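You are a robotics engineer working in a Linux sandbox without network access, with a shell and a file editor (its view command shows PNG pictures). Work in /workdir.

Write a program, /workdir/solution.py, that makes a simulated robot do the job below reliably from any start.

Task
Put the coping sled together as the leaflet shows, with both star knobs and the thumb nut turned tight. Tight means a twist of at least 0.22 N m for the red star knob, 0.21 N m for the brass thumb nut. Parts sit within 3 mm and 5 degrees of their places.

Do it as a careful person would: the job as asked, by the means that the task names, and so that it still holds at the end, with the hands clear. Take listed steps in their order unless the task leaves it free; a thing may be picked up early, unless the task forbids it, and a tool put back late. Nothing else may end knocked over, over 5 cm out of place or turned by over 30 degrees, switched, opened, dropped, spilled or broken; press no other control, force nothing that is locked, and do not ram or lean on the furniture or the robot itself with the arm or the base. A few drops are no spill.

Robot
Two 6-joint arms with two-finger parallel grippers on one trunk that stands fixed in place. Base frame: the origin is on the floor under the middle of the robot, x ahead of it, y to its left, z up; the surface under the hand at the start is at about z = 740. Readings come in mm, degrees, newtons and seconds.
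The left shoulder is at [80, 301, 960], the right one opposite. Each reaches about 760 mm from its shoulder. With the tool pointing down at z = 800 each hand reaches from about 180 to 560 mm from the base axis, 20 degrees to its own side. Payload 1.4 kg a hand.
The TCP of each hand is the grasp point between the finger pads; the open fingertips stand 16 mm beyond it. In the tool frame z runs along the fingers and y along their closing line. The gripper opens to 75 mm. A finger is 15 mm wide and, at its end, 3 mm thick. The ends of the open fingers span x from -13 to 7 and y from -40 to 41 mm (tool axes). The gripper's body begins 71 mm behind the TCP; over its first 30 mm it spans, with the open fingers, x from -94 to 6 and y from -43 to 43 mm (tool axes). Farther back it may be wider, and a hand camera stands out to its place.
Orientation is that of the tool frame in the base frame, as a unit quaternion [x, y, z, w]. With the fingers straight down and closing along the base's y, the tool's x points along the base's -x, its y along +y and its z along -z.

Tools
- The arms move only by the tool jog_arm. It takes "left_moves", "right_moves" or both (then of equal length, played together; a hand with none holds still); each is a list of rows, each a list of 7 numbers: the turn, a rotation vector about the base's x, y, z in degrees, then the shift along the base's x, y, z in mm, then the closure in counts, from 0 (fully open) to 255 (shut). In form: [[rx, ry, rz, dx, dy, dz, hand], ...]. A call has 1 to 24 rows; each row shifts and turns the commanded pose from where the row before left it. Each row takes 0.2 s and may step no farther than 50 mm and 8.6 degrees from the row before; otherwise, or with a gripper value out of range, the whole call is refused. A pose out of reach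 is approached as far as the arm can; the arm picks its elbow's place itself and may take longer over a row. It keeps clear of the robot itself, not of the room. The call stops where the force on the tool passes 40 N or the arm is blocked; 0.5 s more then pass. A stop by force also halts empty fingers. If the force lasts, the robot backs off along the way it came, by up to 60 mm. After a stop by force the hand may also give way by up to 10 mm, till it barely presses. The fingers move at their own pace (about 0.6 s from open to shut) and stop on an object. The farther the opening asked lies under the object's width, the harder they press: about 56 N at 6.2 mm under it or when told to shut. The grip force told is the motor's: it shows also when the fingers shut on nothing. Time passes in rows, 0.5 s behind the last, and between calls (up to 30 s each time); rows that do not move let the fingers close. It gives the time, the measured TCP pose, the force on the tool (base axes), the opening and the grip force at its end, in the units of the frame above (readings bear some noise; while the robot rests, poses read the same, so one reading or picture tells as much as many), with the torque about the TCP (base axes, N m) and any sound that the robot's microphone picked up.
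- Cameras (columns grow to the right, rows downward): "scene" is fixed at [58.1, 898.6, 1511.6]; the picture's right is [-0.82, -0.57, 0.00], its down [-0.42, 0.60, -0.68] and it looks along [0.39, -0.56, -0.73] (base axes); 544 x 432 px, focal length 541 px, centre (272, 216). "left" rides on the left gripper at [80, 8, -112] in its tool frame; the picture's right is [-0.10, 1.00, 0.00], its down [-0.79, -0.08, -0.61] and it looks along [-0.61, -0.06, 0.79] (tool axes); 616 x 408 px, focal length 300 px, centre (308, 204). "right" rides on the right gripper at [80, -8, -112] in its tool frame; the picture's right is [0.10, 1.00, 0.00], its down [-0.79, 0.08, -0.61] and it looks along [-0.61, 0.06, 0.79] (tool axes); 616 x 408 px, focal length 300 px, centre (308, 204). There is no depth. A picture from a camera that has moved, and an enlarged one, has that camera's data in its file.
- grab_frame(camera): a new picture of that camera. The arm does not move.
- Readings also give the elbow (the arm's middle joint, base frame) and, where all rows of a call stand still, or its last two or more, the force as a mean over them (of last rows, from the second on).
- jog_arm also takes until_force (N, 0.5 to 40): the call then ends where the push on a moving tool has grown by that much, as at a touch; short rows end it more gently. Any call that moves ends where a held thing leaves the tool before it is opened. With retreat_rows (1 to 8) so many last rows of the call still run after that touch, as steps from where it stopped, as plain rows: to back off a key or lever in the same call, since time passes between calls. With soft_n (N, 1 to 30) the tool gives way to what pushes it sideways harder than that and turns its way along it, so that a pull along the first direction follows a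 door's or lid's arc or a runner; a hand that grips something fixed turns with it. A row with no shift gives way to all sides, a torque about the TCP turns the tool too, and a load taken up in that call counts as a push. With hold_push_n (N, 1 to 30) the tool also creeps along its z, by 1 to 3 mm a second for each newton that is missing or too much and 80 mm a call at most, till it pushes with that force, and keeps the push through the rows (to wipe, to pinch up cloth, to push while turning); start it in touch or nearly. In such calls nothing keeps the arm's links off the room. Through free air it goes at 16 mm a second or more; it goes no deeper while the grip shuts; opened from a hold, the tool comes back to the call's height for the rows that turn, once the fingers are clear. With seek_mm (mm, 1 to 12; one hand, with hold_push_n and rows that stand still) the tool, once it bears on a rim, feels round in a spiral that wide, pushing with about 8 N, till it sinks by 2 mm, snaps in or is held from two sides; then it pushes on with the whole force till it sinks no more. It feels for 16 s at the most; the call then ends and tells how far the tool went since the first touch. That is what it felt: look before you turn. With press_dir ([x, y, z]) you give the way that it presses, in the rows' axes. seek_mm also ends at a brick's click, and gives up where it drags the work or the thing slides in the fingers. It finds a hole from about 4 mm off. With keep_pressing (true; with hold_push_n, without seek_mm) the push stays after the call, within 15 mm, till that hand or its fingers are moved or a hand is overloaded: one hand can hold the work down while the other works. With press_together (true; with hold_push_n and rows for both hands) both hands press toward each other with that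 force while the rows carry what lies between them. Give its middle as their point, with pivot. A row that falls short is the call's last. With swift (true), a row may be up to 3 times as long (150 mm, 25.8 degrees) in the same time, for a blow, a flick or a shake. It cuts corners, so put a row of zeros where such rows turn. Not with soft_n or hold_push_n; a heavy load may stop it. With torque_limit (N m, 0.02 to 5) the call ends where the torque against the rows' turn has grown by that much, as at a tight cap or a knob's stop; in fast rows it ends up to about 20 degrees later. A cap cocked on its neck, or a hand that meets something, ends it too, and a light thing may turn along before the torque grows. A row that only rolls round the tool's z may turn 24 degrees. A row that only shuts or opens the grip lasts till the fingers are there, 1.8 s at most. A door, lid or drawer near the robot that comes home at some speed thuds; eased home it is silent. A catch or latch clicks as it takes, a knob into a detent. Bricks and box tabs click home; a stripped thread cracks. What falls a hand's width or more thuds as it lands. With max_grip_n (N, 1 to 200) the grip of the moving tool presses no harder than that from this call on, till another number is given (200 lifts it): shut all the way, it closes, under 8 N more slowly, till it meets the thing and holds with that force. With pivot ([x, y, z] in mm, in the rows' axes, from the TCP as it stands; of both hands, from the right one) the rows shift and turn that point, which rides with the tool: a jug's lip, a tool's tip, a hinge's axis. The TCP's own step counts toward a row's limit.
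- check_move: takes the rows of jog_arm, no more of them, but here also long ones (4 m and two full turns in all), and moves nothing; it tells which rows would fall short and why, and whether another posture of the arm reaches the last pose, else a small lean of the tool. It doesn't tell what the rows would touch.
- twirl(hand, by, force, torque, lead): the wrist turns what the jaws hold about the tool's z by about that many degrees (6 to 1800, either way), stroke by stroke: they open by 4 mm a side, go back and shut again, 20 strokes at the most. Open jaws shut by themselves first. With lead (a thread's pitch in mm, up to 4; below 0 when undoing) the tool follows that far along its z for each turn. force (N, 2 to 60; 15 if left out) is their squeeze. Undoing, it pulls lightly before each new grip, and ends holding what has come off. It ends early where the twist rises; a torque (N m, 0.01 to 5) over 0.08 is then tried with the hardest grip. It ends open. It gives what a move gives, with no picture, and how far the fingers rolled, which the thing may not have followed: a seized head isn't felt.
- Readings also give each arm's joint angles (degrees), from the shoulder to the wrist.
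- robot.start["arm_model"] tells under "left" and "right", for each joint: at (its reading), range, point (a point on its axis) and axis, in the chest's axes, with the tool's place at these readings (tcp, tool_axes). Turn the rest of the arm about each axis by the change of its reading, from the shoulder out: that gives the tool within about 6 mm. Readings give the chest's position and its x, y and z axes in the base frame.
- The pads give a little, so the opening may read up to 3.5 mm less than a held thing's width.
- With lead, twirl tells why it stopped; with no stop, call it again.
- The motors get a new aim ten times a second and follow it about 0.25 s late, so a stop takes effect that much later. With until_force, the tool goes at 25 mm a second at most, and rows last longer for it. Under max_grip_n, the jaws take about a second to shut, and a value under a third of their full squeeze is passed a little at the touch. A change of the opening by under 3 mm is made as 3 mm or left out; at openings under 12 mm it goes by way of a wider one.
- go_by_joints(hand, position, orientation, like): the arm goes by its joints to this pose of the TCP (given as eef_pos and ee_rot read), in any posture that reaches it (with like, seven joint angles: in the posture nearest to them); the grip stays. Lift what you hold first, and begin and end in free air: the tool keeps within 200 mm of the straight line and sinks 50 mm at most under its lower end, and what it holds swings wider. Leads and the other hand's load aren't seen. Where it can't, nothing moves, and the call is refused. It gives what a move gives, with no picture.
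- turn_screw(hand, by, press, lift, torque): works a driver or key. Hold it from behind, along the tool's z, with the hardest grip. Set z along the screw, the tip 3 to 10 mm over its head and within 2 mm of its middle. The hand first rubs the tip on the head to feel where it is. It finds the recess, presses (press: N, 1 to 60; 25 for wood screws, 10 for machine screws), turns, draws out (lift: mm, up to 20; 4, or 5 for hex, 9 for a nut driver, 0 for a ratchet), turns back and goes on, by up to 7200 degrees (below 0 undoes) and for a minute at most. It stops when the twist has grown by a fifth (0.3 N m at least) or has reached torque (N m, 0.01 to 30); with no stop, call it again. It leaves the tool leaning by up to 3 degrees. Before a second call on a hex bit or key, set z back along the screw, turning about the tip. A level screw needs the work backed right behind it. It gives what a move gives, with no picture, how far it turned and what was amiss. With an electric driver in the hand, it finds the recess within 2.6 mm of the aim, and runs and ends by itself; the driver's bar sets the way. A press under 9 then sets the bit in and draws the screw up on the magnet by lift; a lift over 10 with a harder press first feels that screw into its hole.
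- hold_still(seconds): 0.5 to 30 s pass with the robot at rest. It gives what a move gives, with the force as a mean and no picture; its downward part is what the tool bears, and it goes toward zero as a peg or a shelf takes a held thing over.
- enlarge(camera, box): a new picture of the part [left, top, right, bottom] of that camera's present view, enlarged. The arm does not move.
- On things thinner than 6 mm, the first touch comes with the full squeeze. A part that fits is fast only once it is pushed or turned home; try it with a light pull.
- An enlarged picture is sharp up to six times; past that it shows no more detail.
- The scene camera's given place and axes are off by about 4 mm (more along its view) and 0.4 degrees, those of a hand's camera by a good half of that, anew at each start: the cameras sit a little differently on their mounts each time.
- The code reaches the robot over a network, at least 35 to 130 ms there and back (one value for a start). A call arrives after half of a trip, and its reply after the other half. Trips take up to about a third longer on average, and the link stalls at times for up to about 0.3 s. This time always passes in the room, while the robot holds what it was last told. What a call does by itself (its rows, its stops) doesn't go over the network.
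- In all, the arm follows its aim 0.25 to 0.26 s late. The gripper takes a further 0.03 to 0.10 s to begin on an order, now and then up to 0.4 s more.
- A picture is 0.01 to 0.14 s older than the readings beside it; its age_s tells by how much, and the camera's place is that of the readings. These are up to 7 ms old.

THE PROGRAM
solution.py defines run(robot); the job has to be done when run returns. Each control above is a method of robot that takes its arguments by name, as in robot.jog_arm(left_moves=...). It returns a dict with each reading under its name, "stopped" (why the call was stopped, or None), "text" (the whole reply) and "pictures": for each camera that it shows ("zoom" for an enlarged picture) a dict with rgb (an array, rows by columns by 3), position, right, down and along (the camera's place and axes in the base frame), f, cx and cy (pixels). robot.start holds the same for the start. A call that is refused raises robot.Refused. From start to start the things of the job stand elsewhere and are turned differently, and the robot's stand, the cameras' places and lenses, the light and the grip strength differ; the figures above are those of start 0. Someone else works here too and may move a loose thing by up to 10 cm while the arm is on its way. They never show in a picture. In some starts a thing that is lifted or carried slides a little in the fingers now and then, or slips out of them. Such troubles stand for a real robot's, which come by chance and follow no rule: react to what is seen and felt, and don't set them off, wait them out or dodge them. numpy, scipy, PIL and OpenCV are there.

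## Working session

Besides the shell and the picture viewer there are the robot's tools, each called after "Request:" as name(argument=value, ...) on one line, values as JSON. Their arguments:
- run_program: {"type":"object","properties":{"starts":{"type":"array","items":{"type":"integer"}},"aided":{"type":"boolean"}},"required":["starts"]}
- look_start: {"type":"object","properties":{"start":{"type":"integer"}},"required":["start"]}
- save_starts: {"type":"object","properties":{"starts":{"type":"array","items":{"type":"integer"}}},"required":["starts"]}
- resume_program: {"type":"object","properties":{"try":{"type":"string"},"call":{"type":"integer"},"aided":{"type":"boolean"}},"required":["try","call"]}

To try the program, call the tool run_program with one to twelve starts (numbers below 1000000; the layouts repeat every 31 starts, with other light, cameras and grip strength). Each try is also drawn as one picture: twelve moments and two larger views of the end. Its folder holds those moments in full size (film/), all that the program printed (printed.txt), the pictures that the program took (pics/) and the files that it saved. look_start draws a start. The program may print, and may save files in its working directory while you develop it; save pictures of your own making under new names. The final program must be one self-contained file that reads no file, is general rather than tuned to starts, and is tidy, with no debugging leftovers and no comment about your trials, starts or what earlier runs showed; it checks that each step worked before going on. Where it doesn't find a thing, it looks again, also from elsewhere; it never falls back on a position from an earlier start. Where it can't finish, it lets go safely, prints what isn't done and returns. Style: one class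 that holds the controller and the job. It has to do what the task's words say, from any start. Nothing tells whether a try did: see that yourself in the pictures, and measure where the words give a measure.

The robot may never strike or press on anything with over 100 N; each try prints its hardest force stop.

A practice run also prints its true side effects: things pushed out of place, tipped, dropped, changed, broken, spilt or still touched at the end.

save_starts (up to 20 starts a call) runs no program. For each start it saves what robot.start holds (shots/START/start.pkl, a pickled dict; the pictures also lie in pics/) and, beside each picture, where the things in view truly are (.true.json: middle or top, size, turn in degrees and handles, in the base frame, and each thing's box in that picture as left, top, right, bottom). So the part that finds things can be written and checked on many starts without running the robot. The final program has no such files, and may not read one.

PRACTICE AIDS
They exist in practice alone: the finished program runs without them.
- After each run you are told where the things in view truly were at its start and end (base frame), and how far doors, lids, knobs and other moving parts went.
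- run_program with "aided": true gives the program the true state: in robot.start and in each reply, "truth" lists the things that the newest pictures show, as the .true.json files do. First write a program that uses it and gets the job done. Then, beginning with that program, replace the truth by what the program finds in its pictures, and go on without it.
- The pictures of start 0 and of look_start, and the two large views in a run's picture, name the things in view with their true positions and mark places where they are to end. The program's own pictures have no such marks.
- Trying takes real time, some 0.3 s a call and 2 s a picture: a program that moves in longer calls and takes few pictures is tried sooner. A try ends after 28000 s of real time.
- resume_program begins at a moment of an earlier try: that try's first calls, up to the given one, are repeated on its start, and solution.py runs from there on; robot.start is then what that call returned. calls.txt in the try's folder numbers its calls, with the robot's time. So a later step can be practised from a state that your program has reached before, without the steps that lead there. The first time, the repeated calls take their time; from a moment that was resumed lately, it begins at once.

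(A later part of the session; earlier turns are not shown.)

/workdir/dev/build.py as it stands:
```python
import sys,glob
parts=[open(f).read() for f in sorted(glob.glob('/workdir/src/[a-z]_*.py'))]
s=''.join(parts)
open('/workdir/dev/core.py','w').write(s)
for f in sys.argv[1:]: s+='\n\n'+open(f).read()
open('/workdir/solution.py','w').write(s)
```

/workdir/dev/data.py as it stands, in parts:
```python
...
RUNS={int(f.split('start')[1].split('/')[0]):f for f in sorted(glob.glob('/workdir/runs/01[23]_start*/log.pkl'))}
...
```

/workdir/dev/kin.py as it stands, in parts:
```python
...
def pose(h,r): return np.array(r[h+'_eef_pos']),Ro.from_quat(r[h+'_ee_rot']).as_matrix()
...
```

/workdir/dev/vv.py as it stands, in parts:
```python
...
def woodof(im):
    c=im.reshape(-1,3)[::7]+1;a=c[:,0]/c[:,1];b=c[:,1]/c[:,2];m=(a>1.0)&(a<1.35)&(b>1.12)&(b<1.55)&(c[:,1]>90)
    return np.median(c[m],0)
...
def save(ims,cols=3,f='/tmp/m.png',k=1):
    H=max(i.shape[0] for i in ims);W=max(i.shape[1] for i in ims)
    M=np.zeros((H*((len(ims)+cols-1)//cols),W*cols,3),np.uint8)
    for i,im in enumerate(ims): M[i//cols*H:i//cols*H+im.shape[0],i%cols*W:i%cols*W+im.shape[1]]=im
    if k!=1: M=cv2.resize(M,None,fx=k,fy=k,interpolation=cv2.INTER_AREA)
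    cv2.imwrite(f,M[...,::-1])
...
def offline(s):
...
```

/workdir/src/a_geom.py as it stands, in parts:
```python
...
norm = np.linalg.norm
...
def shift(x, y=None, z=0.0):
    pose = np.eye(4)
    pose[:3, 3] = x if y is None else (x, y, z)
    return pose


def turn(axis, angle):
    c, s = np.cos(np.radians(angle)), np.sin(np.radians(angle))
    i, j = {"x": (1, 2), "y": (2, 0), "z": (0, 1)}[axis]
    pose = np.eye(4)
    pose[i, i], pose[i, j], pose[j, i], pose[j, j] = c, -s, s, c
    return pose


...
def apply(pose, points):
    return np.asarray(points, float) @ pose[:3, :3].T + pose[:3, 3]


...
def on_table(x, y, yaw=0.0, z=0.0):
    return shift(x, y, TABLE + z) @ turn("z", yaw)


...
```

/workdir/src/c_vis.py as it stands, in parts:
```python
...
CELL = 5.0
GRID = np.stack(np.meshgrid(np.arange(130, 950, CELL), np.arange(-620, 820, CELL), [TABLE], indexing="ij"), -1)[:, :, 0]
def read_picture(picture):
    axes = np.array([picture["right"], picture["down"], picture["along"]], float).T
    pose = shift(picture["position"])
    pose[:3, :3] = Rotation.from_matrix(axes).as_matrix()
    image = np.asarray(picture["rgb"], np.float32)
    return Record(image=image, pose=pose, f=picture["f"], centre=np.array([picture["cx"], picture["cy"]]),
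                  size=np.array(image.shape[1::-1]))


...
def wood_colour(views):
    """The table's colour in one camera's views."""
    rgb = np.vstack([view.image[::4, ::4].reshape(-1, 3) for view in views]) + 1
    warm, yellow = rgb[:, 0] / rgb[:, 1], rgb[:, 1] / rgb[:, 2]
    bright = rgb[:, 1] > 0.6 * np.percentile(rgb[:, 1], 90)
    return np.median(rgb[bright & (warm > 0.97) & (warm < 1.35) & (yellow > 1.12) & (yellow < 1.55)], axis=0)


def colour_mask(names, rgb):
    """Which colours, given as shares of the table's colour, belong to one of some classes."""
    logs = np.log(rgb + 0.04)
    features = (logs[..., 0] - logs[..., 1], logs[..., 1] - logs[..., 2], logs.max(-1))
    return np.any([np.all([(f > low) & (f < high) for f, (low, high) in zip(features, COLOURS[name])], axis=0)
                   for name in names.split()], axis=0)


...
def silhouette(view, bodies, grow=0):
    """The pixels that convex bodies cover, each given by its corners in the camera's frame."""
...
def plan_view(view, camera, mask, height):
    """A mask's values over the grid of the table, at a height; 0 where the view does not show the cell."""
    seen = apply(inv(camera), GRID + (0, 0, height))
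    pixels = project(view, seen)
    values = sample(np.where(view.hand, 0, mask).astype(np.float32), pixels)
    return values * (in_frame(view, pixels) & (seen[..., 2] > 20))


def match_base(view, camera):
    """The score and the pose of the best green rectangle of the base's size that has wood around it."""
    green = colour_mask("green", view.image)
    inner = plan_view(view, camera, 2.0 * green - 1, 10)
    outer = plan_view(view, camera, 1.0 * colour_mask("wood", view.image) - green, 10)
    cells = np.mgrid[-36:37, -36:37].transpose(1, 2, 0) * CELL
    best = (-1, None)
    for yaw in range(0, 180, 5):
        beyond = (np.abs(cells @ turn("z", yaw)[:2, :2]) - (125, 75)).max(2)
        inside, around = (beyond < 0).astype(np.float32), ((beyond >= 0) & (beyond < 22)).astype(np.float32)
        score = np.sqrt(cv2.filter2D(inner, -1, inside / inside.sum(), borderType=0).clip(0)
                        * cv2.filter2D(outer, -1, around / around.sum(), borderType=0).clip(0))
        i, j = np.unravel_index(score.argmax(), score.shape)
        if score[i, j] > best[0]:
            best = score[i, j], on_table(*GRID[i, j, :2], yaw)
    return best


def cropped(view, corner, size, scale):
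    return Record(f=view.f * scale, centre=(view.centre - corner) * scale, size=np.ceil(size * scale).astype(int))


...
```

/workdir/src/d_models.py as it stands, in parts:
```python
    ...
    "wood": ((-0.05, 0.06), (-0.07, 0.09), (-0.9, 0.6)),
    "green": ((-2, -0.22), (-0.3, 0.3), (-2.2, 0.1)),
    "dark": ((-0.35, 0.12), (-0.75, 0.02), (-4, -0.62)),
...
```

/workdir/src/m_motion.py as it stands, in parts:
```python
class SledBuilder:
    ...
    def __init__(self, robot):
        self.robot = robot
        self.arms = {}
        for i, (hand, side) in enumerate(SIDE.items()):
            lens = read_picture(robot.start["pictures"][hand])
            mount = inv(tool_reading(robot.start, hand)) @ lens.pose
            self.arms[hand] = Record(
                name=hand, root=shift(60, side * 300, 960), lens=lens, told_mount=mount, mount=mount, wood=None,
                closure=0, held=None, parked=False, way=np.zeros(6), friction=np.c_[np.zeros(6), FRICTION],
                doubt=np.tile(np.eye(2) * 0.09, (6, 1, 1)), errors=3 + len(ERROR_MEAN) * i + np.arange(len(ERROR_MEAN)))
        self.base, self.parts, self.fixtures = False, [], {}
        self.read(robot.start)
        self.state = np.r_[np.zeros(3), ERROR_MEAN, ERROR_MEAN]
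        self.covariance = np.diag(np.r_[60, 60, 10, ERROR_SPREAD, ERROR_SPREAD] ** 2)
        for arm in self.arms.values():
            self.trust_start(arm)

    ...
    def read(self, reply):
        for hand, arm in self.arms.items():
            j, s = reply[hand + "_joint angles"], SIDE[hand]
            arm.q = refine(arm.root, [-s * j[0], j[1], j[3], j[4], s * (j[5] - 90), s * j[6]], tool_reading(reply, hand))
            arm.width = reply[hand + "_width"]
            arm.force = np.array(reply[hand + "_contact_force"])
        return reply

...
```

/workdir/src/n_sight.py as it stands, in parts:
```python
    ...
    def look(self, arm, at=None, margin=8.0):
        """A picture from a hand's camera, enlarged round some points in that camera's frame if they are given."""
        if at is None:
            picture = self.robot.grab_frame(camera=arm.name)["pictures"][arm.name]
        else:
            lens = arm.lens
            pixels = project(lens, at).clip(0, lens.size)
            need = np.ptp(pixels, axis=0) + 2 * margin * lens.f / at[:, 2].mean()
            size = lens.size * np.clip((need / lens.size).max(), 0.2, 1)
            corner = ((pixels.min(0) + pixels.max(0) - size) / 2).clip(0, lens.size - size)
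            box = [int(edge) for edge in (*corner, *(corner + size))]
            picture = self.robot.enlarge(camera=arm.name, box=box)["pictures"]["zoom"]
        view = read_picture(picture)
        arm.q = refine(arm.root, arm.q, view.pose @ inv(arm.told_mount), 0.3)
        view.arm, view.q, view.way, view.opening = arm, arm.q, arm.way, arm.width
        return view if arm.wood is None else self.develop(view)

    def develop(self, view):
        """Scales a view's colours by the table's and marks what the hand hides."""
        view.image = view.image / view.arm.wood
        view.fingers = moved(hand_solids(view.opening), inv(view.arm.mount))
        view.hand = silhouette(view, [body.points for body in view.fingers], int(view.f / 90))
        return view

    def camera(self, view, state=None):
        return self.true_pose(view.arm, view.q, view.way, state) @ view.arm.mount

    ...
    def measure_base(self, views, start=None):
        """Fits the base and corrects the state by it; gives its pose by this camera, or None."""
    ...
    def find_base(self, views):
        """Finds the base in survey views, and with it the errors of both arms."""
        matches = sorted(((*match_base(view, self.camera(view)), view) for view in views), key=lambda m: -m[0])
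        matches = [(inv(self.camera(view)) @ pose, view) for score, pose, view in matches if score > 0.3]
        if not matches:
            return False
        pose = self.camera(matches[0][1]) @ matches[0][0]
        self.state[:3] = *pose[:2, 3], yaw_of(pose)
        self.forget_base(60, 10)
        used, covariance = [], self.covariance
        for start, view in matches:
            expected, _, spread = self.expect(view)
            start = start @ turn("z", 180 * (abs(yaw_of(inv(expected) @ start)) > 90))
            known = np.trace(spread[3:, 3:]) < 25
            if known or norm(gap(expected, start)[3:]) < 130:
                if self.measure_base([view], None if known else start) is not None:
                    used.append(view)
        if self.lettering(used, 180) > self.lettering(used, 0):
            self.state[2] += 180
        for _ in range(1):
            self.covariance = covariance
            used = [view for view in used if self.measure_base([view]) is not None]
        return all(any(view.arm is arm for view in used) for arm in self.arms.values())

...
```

```bash
cd /workdir && cat dev/spy.py dev/tru.py dev/t12.py dev/t14.py dev/data.py dev/vv.py dev/d1.py dev/s1.py dev/lay.py dev/mont.py; python3 dev/lay.py
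```

```text
import pickle,re
np.set_printoptions(precision=2,suppress=True,linewidth=200)
class Spy:
    def __init__(s,r): s.r=r;s.start=r.start;s.Refused=r.Refused;s.last=None;s.n=0;s.T={};s.clock=0;s.note(r.start)
    def note(s,r):
        for t in r.get('truth') or []: s.T[(t['name'],tuple(t['centre']))]=t
    def __getattr__(s,n):
        f=getattr(s.r,n)
        def g(**k):
            s.last=f(**k);s.n+=1;s.note(s.last);s.clock=s.last.get('clock',s.clock)
            if n not in('grab_frame','enlarge'):
                t=' / '.join(l for l in s.last['text'].split('\n') if l.strip() and not re.match(r'(left_|right_|chest|clock|truth|left joints|right joints)',l))
                if t: print('   #%d %s: %s'%(s.n,n,t[:300]))
            return s.last
        return g
NAMES={'guard':GUARD,'block':FENCE,'spacer':SPACER,'bar':BAR,'washer':WASHER,'knob':KNOB,'grip':GRIP,'nut':NUT}
def from_truth(S,T):
    S.parts=[];S.fixtures={}
    for t in T:
        n=t['name'].split()[-1];x,y,z=t['centre'];yaw=t.get('yaw',0)
        if n=='base': S.state[:3]=x,y,yaw;S.base=True
        elif n=='leaflet': S.fixtures['leaflet']=(on_table(x,y,yaw)@shift(0,-96,0),LEAFLET_SKIN)
        elif n=='board': S.fixtures['board']=(on_table(x,y,yaw),BOARD_SKIN)
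        elif n in NAMES:
            k=NAMES[n];P=on_table(x,y,yaw+90*(k is FENCE),17*(k is WASHER))
            if k is GUARD: P=P@shift(0,-2.5,0)
            S.parts.append(Record(kind=k,pose=P,mounted=False,seat=None,in_camera=None))
def run(robot):
    robot=Spy(robot);S=SledBuilder(robot);log=[];fine=[]
    def shot(arm,tag,box=None):
        r=robot.grab_frame(camera=arm.name) if box is None else robot.enlarge(camera=arm.name,box=box)
        log.append(dict(tag=tag,h=arm.name,q=arm.q.copy(),way=arm.way.copy(),c=arm.command.copy(),width=arm.width,pic=r['pictures'][arm.name if box is None else 'zoom']))
    def go(arm,pose,**k):
        q=S.solve(arm,pose)
        if q is None: print('no ik');return False
        q0,w0=arm.q,arm.way;S.drive(arm,[q],**k);fine.append((arm.name,q0,w0,arm.q,arm.way,arm.command,q-S.angles(arm)));return True
    for arm in S.arms.values(): S.take_over(arm)
    def park(arm): s=SIDE[arm.name];go(arm,tool_pose([250,s*480,980],s*40))
    park(S.arms['right']);rng=np.random.default_rng(0)
    for arm in S.arms.values():
        s=SIDE[arm.name];sh=shoulder(arm.name)
        for sw,r,z,yaw,tilt in ((30,300,990,30,0),(25,420,940,10,5),(-10,300,990,-10,0),(-15,430,930,-40,10),(-45,380,960,-20,0),(-40,420,940,-75,0)):
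            p=np.array([sh[0]+r*np.cos(np.radians(sw)),sh[1]+s*r*np.sin(np.radians(sw)),z])
            if go(arm,tool_pose(p,s*yaw,tilt)): shot(arm,'survey')
        shot(arm,'fingers',[180,100,436,270])
        if FINE:
          for k in range(5):
            p=np.array([rng.uniform(400,500),s*rng.uniform(100,250),920]);yaw=rng.uniform(-70,70)-s*20;out=[]
            for dz in (0,-20,-30,-35,-38,-41,-46):
                P=tool_pose(p+[0,0,dz],yaw,15);go(arm,P,hold=2);g=gap(S.tool(arm),P);out.append('%.1f/%.1f/%.1f'%(norm(g[3:5]),g[5],norm(g[:3])))
            print(' '.join(out))
        park(arm)
    pickle.dump((list(robot.T.values()),log,{h:a.told_mount for h,a in S.arms.items()},fine),open('log.pkl','wb'))
FINE=0
import sys,time
sys.path.insert(0,'/workdir/dev')
def run(robot):
    import os,lay
    s=int(os.getcwd().split('start')[-1].split('/')[0]) if 'start' in os.getcwd() else 1
    robot=Spy(robot);S=SledBuilder(robot);log=[]
    T=lay.truth(s)
    if s==9: T=T+[dict(name='leaflet',centre=[775,138,873],yaw=-95)]
    from_truth(S,T)
    def shot(arm,tag,world,box=None):
        r=robot.grab_frame(camera=arm.name) if box is None else robot.enlarge(camera=arm.name,box=[int(b) for b in box])
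        log.append(dict(tag=tag,h=arm.name,q=arm.q.copy(),way=arm.way.copy(),width=arm.width,world=world,n=len(stops),pic=r['pictures'][arm.name if box is None else 'zoom']))
    stops=[]
    def zoom(arm,tag,world,pts,margin):
        at=apply(inv(S.tool(arm)@arm.mount)@world,pts);lens=arm.lens
        pixels=project(lens,at)
        if not in_frame(lens,pixels.mean(0),10) or at[:,2].min()<30: return
        pixels=pixels.clip(0,lens.size);need=np.ptp(pixels,axis=0)+2*margin*lens.f/at[:,2].mean()
        size=lens.size*np.clip((need/lens.size).max(),0.2,1);c=((pixels.min(0)+pixels.max(0)-size)/2).clip(0,lens.size-size)
        shot(arm,tag,world,[*c,*(c+size)])
    for arm in S.arms.values(): S.take_over(arm)
    for arm in S.arms.values(): shot(arm,'fingers',None,[180,100,436,270])
    def visit(point,tilt,want,back=0):
        best=None;pts=S.obstacles()
        for arm in S.arms.values():
            for yaw in range(-180,180,15):
                P=tool_pose(point,yaw,tilt)@shift(0,0,-back);q=S.solve(arm,P)
                if q is None or S.room_in_joints(arm,q)<3: continue
                c=abs(wrap(yaw-want))+40*(arm.parked)+max(0,30-S.room_in_joints(arm,q))
                if (best is None or c<best[0]) and S.clearance(arm,q,75,pts)>22: best=(c,arm,q,yaw)
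        if best is None: print('no pose',point,tilt);return None
        t=time.time();ok=S.travel(best[1],best[2]);stops.append(1);print(best[1].name,np.round(point),best[3],tilt,ok,'force',best[1].force,'q',best[1].q.round(0),'clock %.0f'%robot.clock)
        return best[1] if ok else None
    B=S.base_pose()
    if s==5:
      for z,tilt,want in ((150,0,0),(150,0,-90),(130,15,45),(130,15,-60),(125,35,0),(125,35,-80),(170,-10,-30)):
        arm=visit(apply(B,[0,0,z]),tilt,want)
        if arm:
            shot(arm,'base',B)
            for x,y,top in STUDS.values(): zoom(arm,'base',B,[(x,y,top),(x,y,top-15)],22)
            for x,y in PINS: zoom(arm,'base',B,[(x,y,20)],25)
            for x in(-125,125):
                for y in (-75,75): zoom(arm,'base',B,[(x*.9,y*.85,6)],35)
    else:
      done=set()
      for p in sorted(S.parts,key=lambda p:-p.pose[1,3]):
        if s==9 and p.pose[0,3]<700: continue
        if p.kind.name in done: continue
        done.add(p.kind.name);y=yaw_of(p.pose)
        for tilt,want,back in ((15,y,45),(45,y+90,50),(55,y-90,70),(55,y+20,70)):
            arm=visit(p.pose[:3,3]+[0,0,min(p.kind.height,30)+8],tilt,want,back)
            if arm:
                zoom(arm,p.kind.name,p.pose,p.kind.skin,16)
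                if p.kind.period>100:
                    for x in (-.6,.6): zoom(arm,p.kind.name,p.pose,[(x*p.kind.skin[:,0].max(),0,p.kind.height/2)],32)
    pickle.dump((log,{h:a.told_mount for h,a in S.arms.items()},S.state),open('log.pkl','wb'))
import pickle,glob
import numpy as np
np.set_printoptions(precision=2,suppress=True,linewidth=200)
RUNS={int(f.split('start')[1].split('/')[0]):f for f in sorted(glob.glob('/workdir/runs/01[23]_start*/log.pkl'))}
def survey(s): return pickle.load(open(RUNS[s],'rb'))
import os;os.system('python3 /workdir/dev/build.py >/dev/null; true') if 0 else None
import glob
exec(''.join(open(f).read() for f in sorted(glob.glob('/workdir/src/[a-z]_*.py'))))
import pickle,json,time
from PIL import Image
from data import *
def load(path):
    d=json.load(open(path+'.json'));d['rgb']=np.array(Image.open(path+'.png').convert('RGB'));return nview(d)
def woodof(im):
    c=im.reshape(-1,3)[::7]+1;a=c[:,0]/c[:,1];b=c[:,1]/c[:,2];m=(a>1.0)&(a<1.35)&(b>1.12)&(b<1.55)&(c[:,1]>90)
    return np.median(c[m],0)
def nview(pic,wood=None):
    v=read_picture(pic);v.raw=v.image.astype(np.uint8);v.image=v.image/(woodof(v.image) if wood is None else wood).astype(np.float32);return v
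def draw(view,shape,pose,k=1,blockers=(),im=None):
    if im is None: im=cv2.resize(view.raw,None,fx=k,fy=k,interpolation=cv2.INTER_CUBIC)
    P,N,G=contour(shape,pose,blockers)
    for u,g in zip(project(view,apply(pose,P))*k,G):
        if abs(u).max()<1e4: cv2.circle(im,(int((u[0]-.5)*16),int((u[1]-.5)*16)),14,[(0,255,0),(0,255,255),(255,255,0),(255,0,255)][g],-1,cv2.LINE_AA,4)
    return im
def save(ims,cols=3,f='/tmp/m.png',k=1):
    H=max(i.shape[0] for i in ims);W=max(i.shape[1] for i in ims)
    M=np.zeros((H*((len(ims)+cols-1)//cols),W*cols,3),np.uint8)
    for i,im in enumerate(ims): M[i//cols*H:i//cols*H+im.shape[0],i%cols*W:i%cols*W+im.shape[1]]=im
    if k!=1: M=cv2.resize(M,None,fx=k,fy=k,interpolation=cv2.INTER_AREA)
    cv2.imwrite(f,M[...,::-1])
def tune(items,make,p0,sig,colour,rounds=4,reach=1.5,spread=(2,2,2,5,5,5)):
    """items: [views,pose,blockers,(extra)]; make(p,item)->shape. Fits shape numbers with the poses free."""
    p=np.array(p0,float);sig=np.array(sig,float);S=np.diag(np.array(spread,float)**2)
    from scipy.spatial import cKDTree
    for r in range(rounds):
        H=np.diag(1/sig**2);g=(p-p0)/sig**2;ms=[];cache={}
        for it in items:
            views,pose,bl=it[:3];key=it[3] if len(it)>3 else 0
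            if key not in cache: cache[key]=[make(p+d,key) for d in np.vstack([p*0,np.eye(len(p))*.02])]
            sh=cache[key];f=fit(sh[0],colour,views,pose,S,bl,reach if r else max(reach,3));it[1]=pose=f.pose
            P,N,G=contour(sh[0],pose,bl);D=[]
            for s2 in sh[1:]:
                P2=contour(s2,pose,bl)[0];d,i=cKDTree(P2).query(P);D.append(((P2[i]-P)*N).sum(1)/.02*(d<.2))
            D=np.array(D).T;J=[];R=[];W=[]
            for v in views:
                X=apply(pose,P);u=project(v,X);ok=in_frame(v,u,3)
                if not ok.any(): continue
                sc=v.f/X[ok,2];n=unit((N[ok]@pose[:3,:3].T)[:,:2]);o,t=find_edges(v,u[ok],n,max(2,reach*np.median(sc)),colour,G[ok]<=1)
                nz=np.hypot(.35/sc,.12);R.append(-o/sc);W.append(t/(1+(o/sc/nz)**2/2)/(2*nz)**2);J.append(np.c_[D[ok],np.radians(np.cross(P[ok],N[ok])),N[ok]])
            if not J: continue
            J=np.vstack(J);R=np.concatenate(R);W=np.concatenate(W);n=len(p);A=J.T*W@J;b=J.T@(W*R);A[n:,n:]+=inv(S)
            K=A[:n,n:]@inv(A[n:,n:]);H+=A[:n,:n]-K@A[n:,:n];g+=b[:n]-K@b[n:];ms.append(np.median(abs(R)))
        p=p-np.linalg.solve(H,g).clip(-1.5,1.5)
    print('p',p,'\nsd',np.sqrt(np.diag(inv(H))),'med %.3f'%np.median(ms))
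    return p
def offline(s):
    T,log,M,_=survey(s)
    R=Record(start=pickle.load(open(f'/workdir/shots/{s}/start.pkl','rb')));S=SledBuilder(R);V=[]
    for e in log:
        v=read_picture(e['pic']);v.raw=v.image.astype(np.uint8);a=v.arm=S.arms[e['h']];v.q=refine(a.root,e['q'],v.pose@inv(a.told_mount),.3);v.way=e['way'];v.opening=e['width'];v.tag=e['tag'];V.append(v)
    for a in S.arms.values():
        a.wood=wood_colour([v for v in V if v.arm is a]);z=[v for v in V if v.arm is a and v.tag=='fingers'][0]
        assert S.calibrate_mount(a,S.develop(z))
    V=[S.develop(v) for v in V if v.tag=='survey']
    import lay
    TT={(t['name'],tuple(t['centre'])):t for t in lay.truth(s)+T}
    if s==0: TT[1]=dict(name='brass thumb nut',centre=[677,-15,748],yaw=57)
    if s==13: TT[1]=dict(name='black spacer',centre=[438,-311,747],yaw=57)
    return S,V,list(TT.values())
from vv import *
exec(open('tru.py').read())
import sys
rows=[]
for s in sorted(RUNS):
    S,V,T=offline(s);S.find_base(V);st=S.state.copy();from_truth(S,T);TP=S.parts;B=S.base_pose();S.parts=[];S.state=st;t=time.time();cnt={}
    for vi,v in enumerate(V):
        cam=S.camera(v)
        for k in KINDS:
            for o,P in match_blobs(v,cam,k,[(shift(0,0,17*(k is WASHER)),k.period)]):
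                f=fit(k.shape,k.rim,[v],inv(cam)@P,np.diag([1,1,8,5,5,4.])**2,v.fingers,5)
                sil=silhouette(v,[apply(f.pose,b.points) for b in k.shape.solids]);g=int(v.f/f.pose[2,3]*5)+2
                ringm=cv2.dilate(sil.astype(np.uint8),np.ones((2*g+1,)*2))>cv2.dilate(sil.astype(np.uint8),np.ones((5,5)));ringm&=~v.hand
                l=np.log(v.image[ringm]+.04);a=l[:,0]-l[:,1];b=l[:,1]-l[:,2];w=((a>-.05)&(a<.16)&(b>-.08)&(b<.3)&(l.max(1)>-1.2)).mean()
                ins=colour_mask(k.colour,v.image[sil&~v.hand]).mean()
                W=cam@f.pose;c=[p for p in TP if p.kind is k];p=min(c,key=lambda p:norm(p.pose[:2,3]-W[:2,3])) if c else None
                d=norm(p.pose[:2,3]-W[:2,3]) if p else 999
                rows.append(dict(s=s,vi=vi,h=v.arm.name,k=k.name,o=o,share=f.share,count=f.count,w=w,ins=ins,d=d,pose=f.pose,spread=f.spread,truth=p.pose if p else None,W=W,q=v.q,way=v.way,mount=v.arm.mount))
                if d<65: cnt[id(p)]=cnt.get(id(p),0)+1
    print(s,'%.1fs'%(time.time()-t),[(p.kind.name.split()[-1],cnt.get(id(p),0)) for p in TP])
pickle.dump(rows,open('/tmp/det.pkl','wb'))
for k in KINDS:
    for good in (1,0):
        R=np.array([[r[x] for x in('o','share','w','ins')] for r in rows if r['k']==k.name and (r['d']<65)==good])
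        if len(R): print(k.name,good,len(R),*[np.percentile(R[:,i],[0,10,50,90,100]) for i in range(4)])
from vv import *
ims=[]
for s in sorted(RUNS):
    S,V,T=offline(s);t=time.time();n=[]
    mb=S.measure_base
    def spy(views,start=None):
        r=mb(views,start);n.append(views[0].arm.name[0]+('-' if r is None else '%.1f'%norm(gap(r,S.base_pose())[3:])));return r
    S.measure_base=spy
    ok=S.find_base(V);B=[t for t in T if t['name']=='green sled base'][0]
    print(s,ok,'%.1fs'%(time.time()-t),S.state[:2]-B['centre'][:2],'%.1f'%wrap(S.state[2]-B['yaw']),'%.2f %.2f'%(S.lettering(V,0),S.lettering(V,180)),' '.join(n[-8:]),S.state[3:9],S.state[22:28])
    if s==9: ims=[draw(v,BASE,inv(S.camera(v))@S.base_pose(),1,v.fingers) for v in V]
save(ims,4,k=.75)
import json,glob,sys
import numpy as np
def truth(s):
    out={}
    for f in sorted(glob.glob(f'/workdir/shots/{s}/pics/*.true.json')):
        d=json.load(open(f))
        l=d if isinstance(d,list) else d.get('things',d)
        for t in l:
            out[(t['name'],tuple(np.round(t.get('centre',t.get('middle')))))]=t
    return list(out.values())
if __name__=='__main__':
    print(open(glob.glob('/workdir/shots/0/pics/*.true.json')[0]).read()[:900])
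    for s in range(16):
        print(s,' | '.join(f"{t['name'].split()[-1][:5]} {t['centre'][0]:.0f},{t['centre'][1]:.0f},{t.get('yaw',0):.0f}" for t in sorted(truth(s),key=lambda t:t['name'])))
import sys
from PIL import Image, ImageDraw
def mont(files,out='/tmp/m.png',cols=3,scale=1.0):
    ims=[Image.open(f).convert('RGB') for f in files]
    W=int(max(i.width for i in ims)*scale);H=int(max(i.height for i in ims)*scale)
    rows=(len(ims)+cols-1)//cols
    M=Image.new('RGB',(W*cols,H*rows))
    for i,(im,f) in enumerate(zip(ims,files)):
        if scale!=1: im=im.resize((int(im.width*scale),int(im.height*scale)),Image.LANCZOS)
        ImageDraw.Draw(im).text((3,3),f.split('/')[-1],fill=(255,255,0))
        M.paste(im,((i%cols)*W,(i//cols)*H))
    M.save(out)
if __name__=='__main__':
    mont(sys.argv[3:],cols=int(sys.argv[1]),scale=float(sys.argv[2]))
{"time_s": 0.0, "things": [{"name": "green sled base", "centre": [435.0, 268.0, 787.0], "size": [250.0, 150.0, 94.0], "yaw": -92.0, "tilt": 0, "foot_top_z": [740.0, 834.0], "box": [226, 152, 362, 265]}, {"name": "cherry fence block", "centre": [485.0, 508.0, 749.0], "size": [26.0, 108.0, 18.0], "yaw": -10.0, "tilt": 0, "foot_top_z": [740.0, 758.0], "box": [168, 249, 226, 299]}, {"name": "black spacer", "centre": [454.0, -141.0, 747.0], "size": [20.0, 19.0, 14.0], "yaw": 162.0, "tilt": 0, "foot_top_z": [740.0, 754.0], "box": [378, 95, 388, 104]}, {"name": "thick steel washer", "centre": [412.0, 23.0, 759.0], "size": [28.0, 27.0, 5.0], "yaw": -86.0, "tilt": 0, "foot_top_z": [757.0, 762.0], "box": [360, 133, 373, 143]}, {"name": "cherry fence block", "centre": [351.0, 458.0, 749.0], "size": [26.0, 108.0, 18.0], "yaw": -98.0, "tilt": 0, "foot_top_z": [740.0, 758.0], "box": [250, 266, 307, 31
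0 space 454,-141,162 | space 376,94,131 | bar 371,634,-143 | block 485,508,-10 | block 351,458,-98 | base 435,268,-92 | leafl 665,239,-88 | guard 623,531,-170 | board 414,-7,-86 | knob 317,285,-7 | knob 490,84,45 | washe 412,23,-86 | washe 417,-37,-86 | grip 292,158,109
1 space 407,-238,31 | space 537,-14,-97 | bar 396,547,-45 | nut 521,-94,-39 | block 297,389,-10 | block 393,434,74 | base 431,152,-33 | leafl 694,184,-90 | guard 500,433,102 | board 368,-81,-93 | knob 615,-147,31 | knob 304,-106,74 | washe 370,-51,-93 | washe 367,-111,-93 | grip 297,-210,72
2 space 419,-274,-130 | space 446,-43,153 | bar 500,464,-134 | nut 634,-140,-100 | block 668,374,-47 | block 379,93,166 | base 582,43,-79 | guard 482,274,-15 | board 450,-186,-89 | knob 676,-292,-139 | knob 379,-165,162 | washe 450,-156,-89 | washe 451,-216,-89 | grip 518,-156,-171
3 space 388,-132,83 | space 298,159,102 | bar 362,458,-165 | nut 323,-264,122 | block 358,224,110 | block 305,315,104 | base 453,33,83 | leafl 657,2,-91 | guard 622,314,13 | board 406,-220,-96 | knob 296,-90,-29 | knob 482,-185,24 | washe 409,-190,-96 | washe 402,-250,-96 | grip 358,-370,169
4 space 357,-105,-65 | space 339,44,-18 | bar 396,417,-18 | nut 411,-210,23 | block 347,251,173 | block 456,289,-31 | base 504,78,-109 | guard 612,412,61 | knob 609,-290,125 | knob 418,-112,-116 | washe 585,-125,-96 | washe 579,-185,-96 | grip 513,-199,-99
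5 space 447,-207,-23 | space 368,-74,-124 | bar 393,487,-60 | nut 519,-230,179 | block 455,338,37 | block 291,276,-97 | base 386,147,-172 | leafl 644,84,-90 | guard 268,454,-95 | board 282,-33,-89 | knob 420,-64,-91 | knob 436,-362,-172 | washe 282,-3,-89 | washe 282,-63,-89 | grip 250,-276,-80
6 space 379,-225,140 | space 376,12,171 | bar 426,493,75 | nut 647,-112,39 | block 428,308,-77 | block 452,390,-94 | base 560,114,-86 | guard 620,375,-118 | board 491,-93,-97 | roset 315,-810,-180 | knob 384,-304,92 | knob 443,-231,172 | washe 495,-64,-97 | washe 488,-123,-97 | grip 506,-252,-9
7 space 299,244,174 | space 307,-12,-17 | bar 334,571,-142 | nut 412,-178,166 | block 315,394,84 | block 454,531,165 | base 457,202,-93 | leafl 688,200,-88 | guard 482,400,170 | board 465,-33,-107 | roset 215,-710,180 | knob 621,-160,-45 | knob 583,-65,-53 | washe 474,-5,-107 | washe 456,-62,-107 | grip 307,120,116
8 space 292,123,54 | space 441,-361,107 | bar 370,453,-85 | nut 323,-167,-170 | block 429,220,-88 | block 317,273,-92 | base 489,16,-97 | guard 499,400,-123 | board 508,-193,-67 | knob 663,-236,83 | knob 506,-428,160 | washe 496,-165,-67 | washe 519,-220,-67 | grip 379,-215,77
9 space 483,-260,-96 | space 397,-130,-47 | bar 503,498,58 | nut 427,-234,-132 | block 540,328,59 | block 432,-5,179 | base 552,105,-84 | guard 412,213,-107 | knob 371,-42,-79 | knob 713,-235,77 | washe 503,-92,-55 | washe 538,-141,-55 | grip 777,-162,-140
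10 space 370,-96,67 | space 311,-451,159 | bar 344,365,-46 | nut 521,-212,18 | block 314,161,17 | block 436,197,-172 | base 487,-39,-95 | guard 510,240,-97 | board 419,-297,-95 | knob 358,43,86 | knob 495,-464,-98 | washe 422,-267,-95 | washe 417,-327,-95 | grip 301,-215,65
11 space 474,-265,-3 | space 694,-116,-81 | bar 431,531,104 | nut 622,-71,24 | block 515,334,-69 | block 363,330,-29 | base 497,154,-88 | leafl 721,176,-91 | guard 503,516,-97 | roset 265,-760,180 | knob 389,-148,-174 | knob 364,66,-64 | washe 535,-59,-119 | washe 506,-112,-119 | grip 537,-279,17
12 space 407,-78,172 | space 666,-241,-46 | bar 523,472,25 | nut 565,-221,167 | block 401,324,2 | block 594,92,3 | base 442,99,99 | guard 623,353,-21 | board 478,-174,-87 | knob 578,-78,-73 | knob 563,-155,-20 | washe 476,-144,-87 | washe 480,-204,-87 | grip 471,-354,138
13 space 622,87,161 | bar 474,439,-46 | nut 601,-178,175 | block 545,237,-80 | block 708,370,148 | base 508,41,-88 | guard 390,233,-84 | board 505,-237,-95 | knob 617,-247,167 | knob 648,-328,111 | washe 508,-207,-95 | washe 503,-267,-95 | grip 470,-140,169
14 space 400,-155,173 | space 346,-170,77 | bar 440,475,153 | nut 432,-90,-18 | block 375,43,-104 | block 367,235,-24 | base 531,153,-90 | guard 567,502,-79 | board 503,-65,-87 | roset 265,-810,180 | knob 355,-52,-174 | knob 520,-184,-68 | washe 502,-35,-87 | washe 505,-95,-87 | grip 590,-94,-68
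15 space 334,-30,47 | space 462,95,-161 | bar 373,625,72 | nut 461,-60,143 | block 302,207,24 | block 350,485,111 | base 456,262,-81 | leafl 683,224,-89 | guard 537,514,-9 | board 537,32,-86 | knob 463,31,-53 | knob 689,-65,-67 | washe 535,62,-86 | washe 539,2,-86 | grip 272,109,-17
```

View /workdir/start0/pics/000_scene.png

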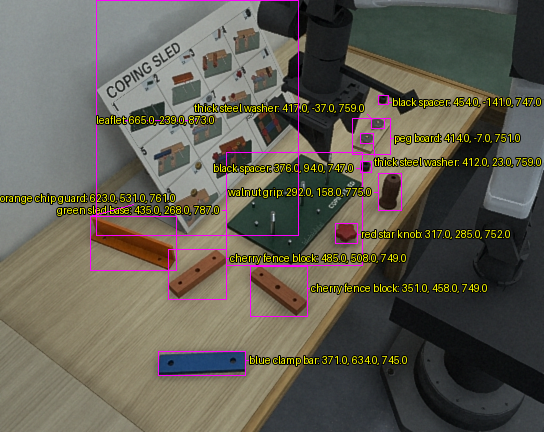

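```bash
cd /workdir/dev && python3 d1.py 2>&1 | cut -c1-220; cat > /tmp/w.py <<'E'
from vv import *
for s in sorted(RUNS):
    S,V,T=offline(s)
    print(s,*[ (wood_colour([a.lens])/a.wood).round(2) for a in S.arms.values()])
E
cp /tmp/w.py w.py; python3 w.py
```

```text
0 2.7s [('block', 5), ('spacer', 7), ('washer', 8), ('block', 3), ('spacer', 6), ('washer', 8), ('bar', 1), ('grip', 2), ('guard', 4), ('knob', 1), ('knob', 7), ('nut', 4)]
1 2.8s [('block', 2), ('spacer', 7), ('washer', 8), ('block', 5), ('spacer', 5), ('washer', 8), ('bar', 5), ('grip', 2), ('guard', 5), ('knob', 5), ('knob', 5), ('nut', 5)]
2 2.9s [('block', 2), ('spacer', 5), ('washer', 7), ('block', 8), ('spacer', 7), ('washer', 6), ('bar', 5), ('grip', 7), ('guard', 8), ('knob', 6), ('knob', 6), ('nut', 5)]
3 2.5s [('block', 6), ('spacer', 5), ('washer', 7), ('block', 3), ('spacer', 1), ('washer', 4), ('bar', 3), ('grip', 3), ('guard', 5), ('knob', 3), ('knob', 7), ('nut', 2)]
5 2.6s [('block', 5), ('spacer', 6), ('washer', 7), ('block', 3), ('spacer', 8), ('washer', 5), ('bar', 5), ('grip', 1), ('guard', 0), ('knob', 8), ('knob', 4), ('nut', 7)]
6 2.6s [('block', 6), ('spacer', 5), ('washer', 4), ('block', 5), ('spacer', 8), ('washer', 6), ('bar', 5), ('grip', 6), ('guard', 4), ('knob', 4), ('knob', 7), ('nut', 6)]
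8 2.6s [('block', 9), ('spacer', 1), ('washer', 7), ('block', 4), ('spacer', 5), ('washer', 5), ('bar', 4), ('grip', 6), ('guard', 5), ('knob', 6), ('knob', 5), ('nut', 3)]
9 2.9s [('block', 4), ('spacer', 5), ('washer', 6), ('block', 8), ('spacer', 4), ('washer', 5), ('bar', 5), ('grip', 3), ('guard', 7), ('knob', 8), ('knob', 6), ('nut', 7)]
10 2.7s [('block', 2), ('spacer', 6), ('washer', 7), ('block', 8), ('spacer', 2), ('washer', 4), ('bar', 4), ('grip', 1), ('guard', 8), ('knob', 8), ('knob', 3), ('nut', 8)]
11 3.1s [('block', 4), ('spacer', 7), ('washer', 5), ('block', 4), ('spacer', 6), ('washer', 6), ('bar', 5), ('grip', 6), ('guard', 5), ('knob', 8), ('knob', 8), ('nut', 7)]
13 2.7s [('block', 7), ('spacer', 5), ('washer', 5), ('block', 2), ('washer', 6), ('bar', 5), ('grip', 7), ('guard', 7), ('knob', 6), ('knob', 4), ('nut', 7), ('spacer', 4)]
15 3.0s [('block', 3), ('spacer', 8), ('washer', 4), ('block', 3), ('spacer', 8), ('washer', 5), ('bar', 2), ('grip', 3), ('guard', 5), ('knob', 8), ('knob', 4), ('nut', 8)]
chip guard 1 63 [0.48 0.6  0.79 0.88 0.91] [0.17 0.33 1.   1.   1.  ] [0.58 0.75 1.   1.   1.  ] [0.59 0.71 0.88 0.94 0.96]
chip guard 0 2 [0.48 0.48 0.51 0.54 0.55] [0.19 0.23 0.4  0.57 0.61] [0.01 0.09 0.43 0.77 0.86] [0.45 0.47 0.53 0.6  0.62]
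fence block 1 111 [0.49 0.61 0.82 0.87 0.9 ] [0.18 0.6  1.   1.   1.  ] [0.31 0.92 1.   1.   1.  ] [0.5  0.65 0.8  0.88 0.92]
fence block 0 40 [0.45 0.48 0.57 0.77 0.89] [0.3  0.4  0.71 0.95 1.  ] [0.   0.   0.01 0.09 0.8 ] [0.4  0.42 0.52 0.7  0.79]
spacer 1 131 [0.46 0.53 0.67 0.8  0.91] [0.44 0.58 0.78 1.   1.  ] [0.98 1.   1.   1.   1.  ] [0.41 0.48 0.62 0.77 0.89]
spacer 0 255 [0.45 0.47 0.57 0.71 0.84] [0.   0.   0.38 0.71 1.  ] [0.   0.   0.04 0.63 1.  ] [0.21 0.33 0.63 0.93 0.98]
clamp bar 1 49 [0.51 0.55 0.74 0.81 0.91] [0.35 0.54 0.91 0.99 0.99] [0.76 0.88 1.   1.   1.  ] [0.52 0.6  0.8  0.87 0.9 ]
washer 1 143 [0.45 0.51 0.71 0.8  0.89] [0.42 0.83 0.96 1.   1.  ] [0.88 1.   1.   1.   1.  ] [0.46 0.54 0.69 0.8  0.95]
washer 0 58 [0.45 0.46 0.53 0.65 0.74] [0.   0.09 0.37 0.75 1.  ] [0.   0.   0.29 0.67 0.95] [0.22 0.38 0.65 0.95 1.  ]
star knob 1 137 [0.52 0.79 0.87 0.91 0.95] [0.4  0.87 0.99 1.   1.  ] [0.68 0.99 1.   1.   1.  ] [0.59 0.77 0.85 0.91 0.94]
star knob 0 8 [0.46 0.47 0.52 0.61 0.62] [0.23 0.3  0.5  0.67 0.74] [0.   0.   0.02 0.04 0.04] [0.5  0.59 0.8  0.86 0.88]
walnut grip 1 47 [0.51 0.65 0.87 0.92 0.95] [0.42 0.88 1.   1.   1.  ] [0.41 0.82 1.   1.   1.  ] [0.59 0.76 0.86 0.93 0.95]
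walnut grip 0 13 [0.46 0.46 0.49 0.63 0.66] [0.   0.01 0.09 0.33 0.4 ] [0.43 0.45 0.79 1.   1.  ] [0.3  0.34 0.43 0.68 0.83]
thumb nut 1 69 [0.49 0.79 0.89 0.94 0.95] [0.68 0.89 0.99 1.   1.  ] [0.94 1.   1.   1.   1.  ] [0.67 0.81 0.86 0.91 0.95]
thumb nut 0 16 [0.46 0.49 0.57 0.74 0.79] [0.08 0.22 0.4  0.65 0.78] [0.18 0.2  0.29 0.77 0.88] [0.33 0.44 0.61 0.7  0.76]
0 [1.07 1.07 1.06] [1.09 1.1  1.1 ]
1 [0.99 0.99 0.98] [0.96 0.96 0.97]
2 [0.92 0.92 0.91] [1.07 1.06 1.07]
3 [0.98 0.98 0.98] [0.94 0.94 0.93]
5 [1.02 1.02 1.02] [1.11 1.11 1.11]
6 [0.98 0.98 0.98] [1.19 1.2  1.21]
8 [1.03 1.01 1.06] [1.   0.99 0.99]
9 [1.04 1.04 1.06] [0.96 0.96 0.97]
10 [1.05 1.04 1.03] [1.04 1.04 1.04]
11 [0.94 0.94 0.94] [1.04 1.04 1.04]
13 [1.01 1.01 1.03] [1.06 1.07 1.07]
15 [1.07 1.06 1.06] [1.01 1.01 1.01]
```

```bash
cd /workdir && python3 - <<'E'
import re
p='src/c_vis.py';s=open(p).read()
a=s.index('def match_base');b=s.index('def cropped')
s=s[:a]+'''def match_rectangle(inner, outer, half_size, depth, yaws):
    """The score and the pose of the rectangle with the most of one plan inside its edge and of another outside."""
    reach = int(norm(half_size) / CELL) + 7
    cells = np.mgrid[-reach:reach + 1, -reach:reach + 1].transpose(1, 2, 0) * CELL
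    best = (-1, None)
    for yaw in yaws:
        beyond = (np.abs(cells @ turn("z", yaw)[:2, :2]) - half_size).max(2)
        inside, around = (((beyond >= low) & (beyond < high)).astype(np.float32) for low, high in ((-depth, 0), (0, 22)))
        score = np.sqrt(cv2.filter2D(inner, -1, inside / inside.sum(), borderType=0).clip(0)
                        * cv2.filter2D(outer, -1, around / around.sum(), borderType=0).clip(0))
        i, j = np.unravel_index(score.argmax(), score.shape)
        if score[i, j] > best[0]:
            best = score[i, j], on_table(*GRID[i, j, :2], yaw)
    return best


def match_base(view, camera):
    green = colour_mask("green", view.image)
    return match_rectangle(plan_view(view, camera, 2.0 * green - 1, 10),
                           plan_view(view, camera, 1.0 * colour_mask("wood", view.image) - green, 10),
                           (125, 75), 75, range(0, 180, 5))


def wood_around(view, shape, pose):
    """The share of wood in the 5 mm round a shape whose pose in the camera is given."""
    bodies = [apply(pose, body.points) for body in shape.solids]
    around = silhouette(view, bodies, int(5 * view.f / pose[2, 3]) + 2) & ~silhouette(view, bodies, 2) & ~view.hand
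    return colour_mask("woody", view.image[around]).mean() if around.any() else 0.0


'''+s[b:]
s=s.replace('''    image = np.asarray(picture["rgb"], np.float32)
    return Record(image=image, pose=pose,''','''    raw = np.asarray(picture["rgb"], np.float32)
    return Record(raw=raw, pose=pose,''').replace('np.array(image.shape[1::-1])','np.array(raw.shape[1::-1])').replace('view.image[::4, ::4]','view.raw[::4, ::4]')
open(p,'w').write(s)
p='src/d_models.py';s=open(p).read()
s=s.replace('''    "green":''','''    "woody": ((-0.05, 0.16), (-0.08, 0.3), (-1.2, 1)),
    "green":''')
open(p,'w').write(s)
p='src/n_sight.py';s=open(p).read()
s=s.replace("return view if arm.wood is None else self.develop(view)","return self.develop(view)").replace("view.image = view.image / view.arm.wood","view.image = view.raw / view.arm.wood")
s=s.replace('''        for _ in range(1):
            self.covariance = covariance
            used = [view for view in used if self.measure_base([view]) is not None]
''','''        self.covariance = covariance
        used = [view for view in used if self.measure_base([view]) is not None]
''')
open(p,'w').write(s)
p='src/m_motion.py';s=open(p).read()
s=s.replace("mount=mount, wood=None,\n                closure=0,","mount=mount,\n                wood=wood_colour([lens]), closure=0,")
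open(p,'w').write(s)
p='dev/vv.py';s=open(p).read()
s=s.replace("v=read_picture(e['pic']);v.raw=v.image.astype(np.uint8);","v=read_picture(e['pic']);").replace("im=cv2.resize(view.raw,None","im=cv2.resize(view.raw.astype(np.uint8),None")
s=s.replace("v=read_picture(pic);v.raw=v.image.astype(np.uint8);v.image=v.image/(woodof(v.image)","v=read_picture(pic);v.image=v.raw/(woodof(v.raw)")
open(p,'w').write(s)
E
cat > dev/s4.py <<'E'
from vv import *
ims=[]
for s in sorted(RUNS):
    S,V,T=offline(s);S.find_base(V)
    wood=np.max([plan_view(v,S.camera(v),colour_mask('wood',v.image),0) for v in V],0)
    white=np.max([plan_view(v,S.camera(v),colour_mask('white',v.image),0) for v in V],0)
    seen=np.max([plan_view(v,S.camera(v),np.ones(v.hand.shape),0) for v in V],0)
    im=(np.dstack([wood,white*(1-wood),seen*.5])*255).astype(np.uint8)
    L=[t for t in T if t['name']=='leaflet']
    im=cv2.resize(im,None,fx=2,fy=2,interpolation=0)
    if L:
        P=on_table(*L[0]['centre'][:2],L[0]['yaw'])@shift(0,-96,0)
        c=apply(P,[(-210,0,0),(210,0,0),(210,193,0),(-210,193,0)])
        cv2.polylines(im,[np.c_[(c[:,1]+620)/2.5,(c[:,0]-130)/2.5].astype(np.int32)],True,(255,255,255))
    ims.append(im[::-1,::-1].copy())
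save(ims,3,k=.85)
E
cd dev && python3 s4.py
```

```text
(no output)
```

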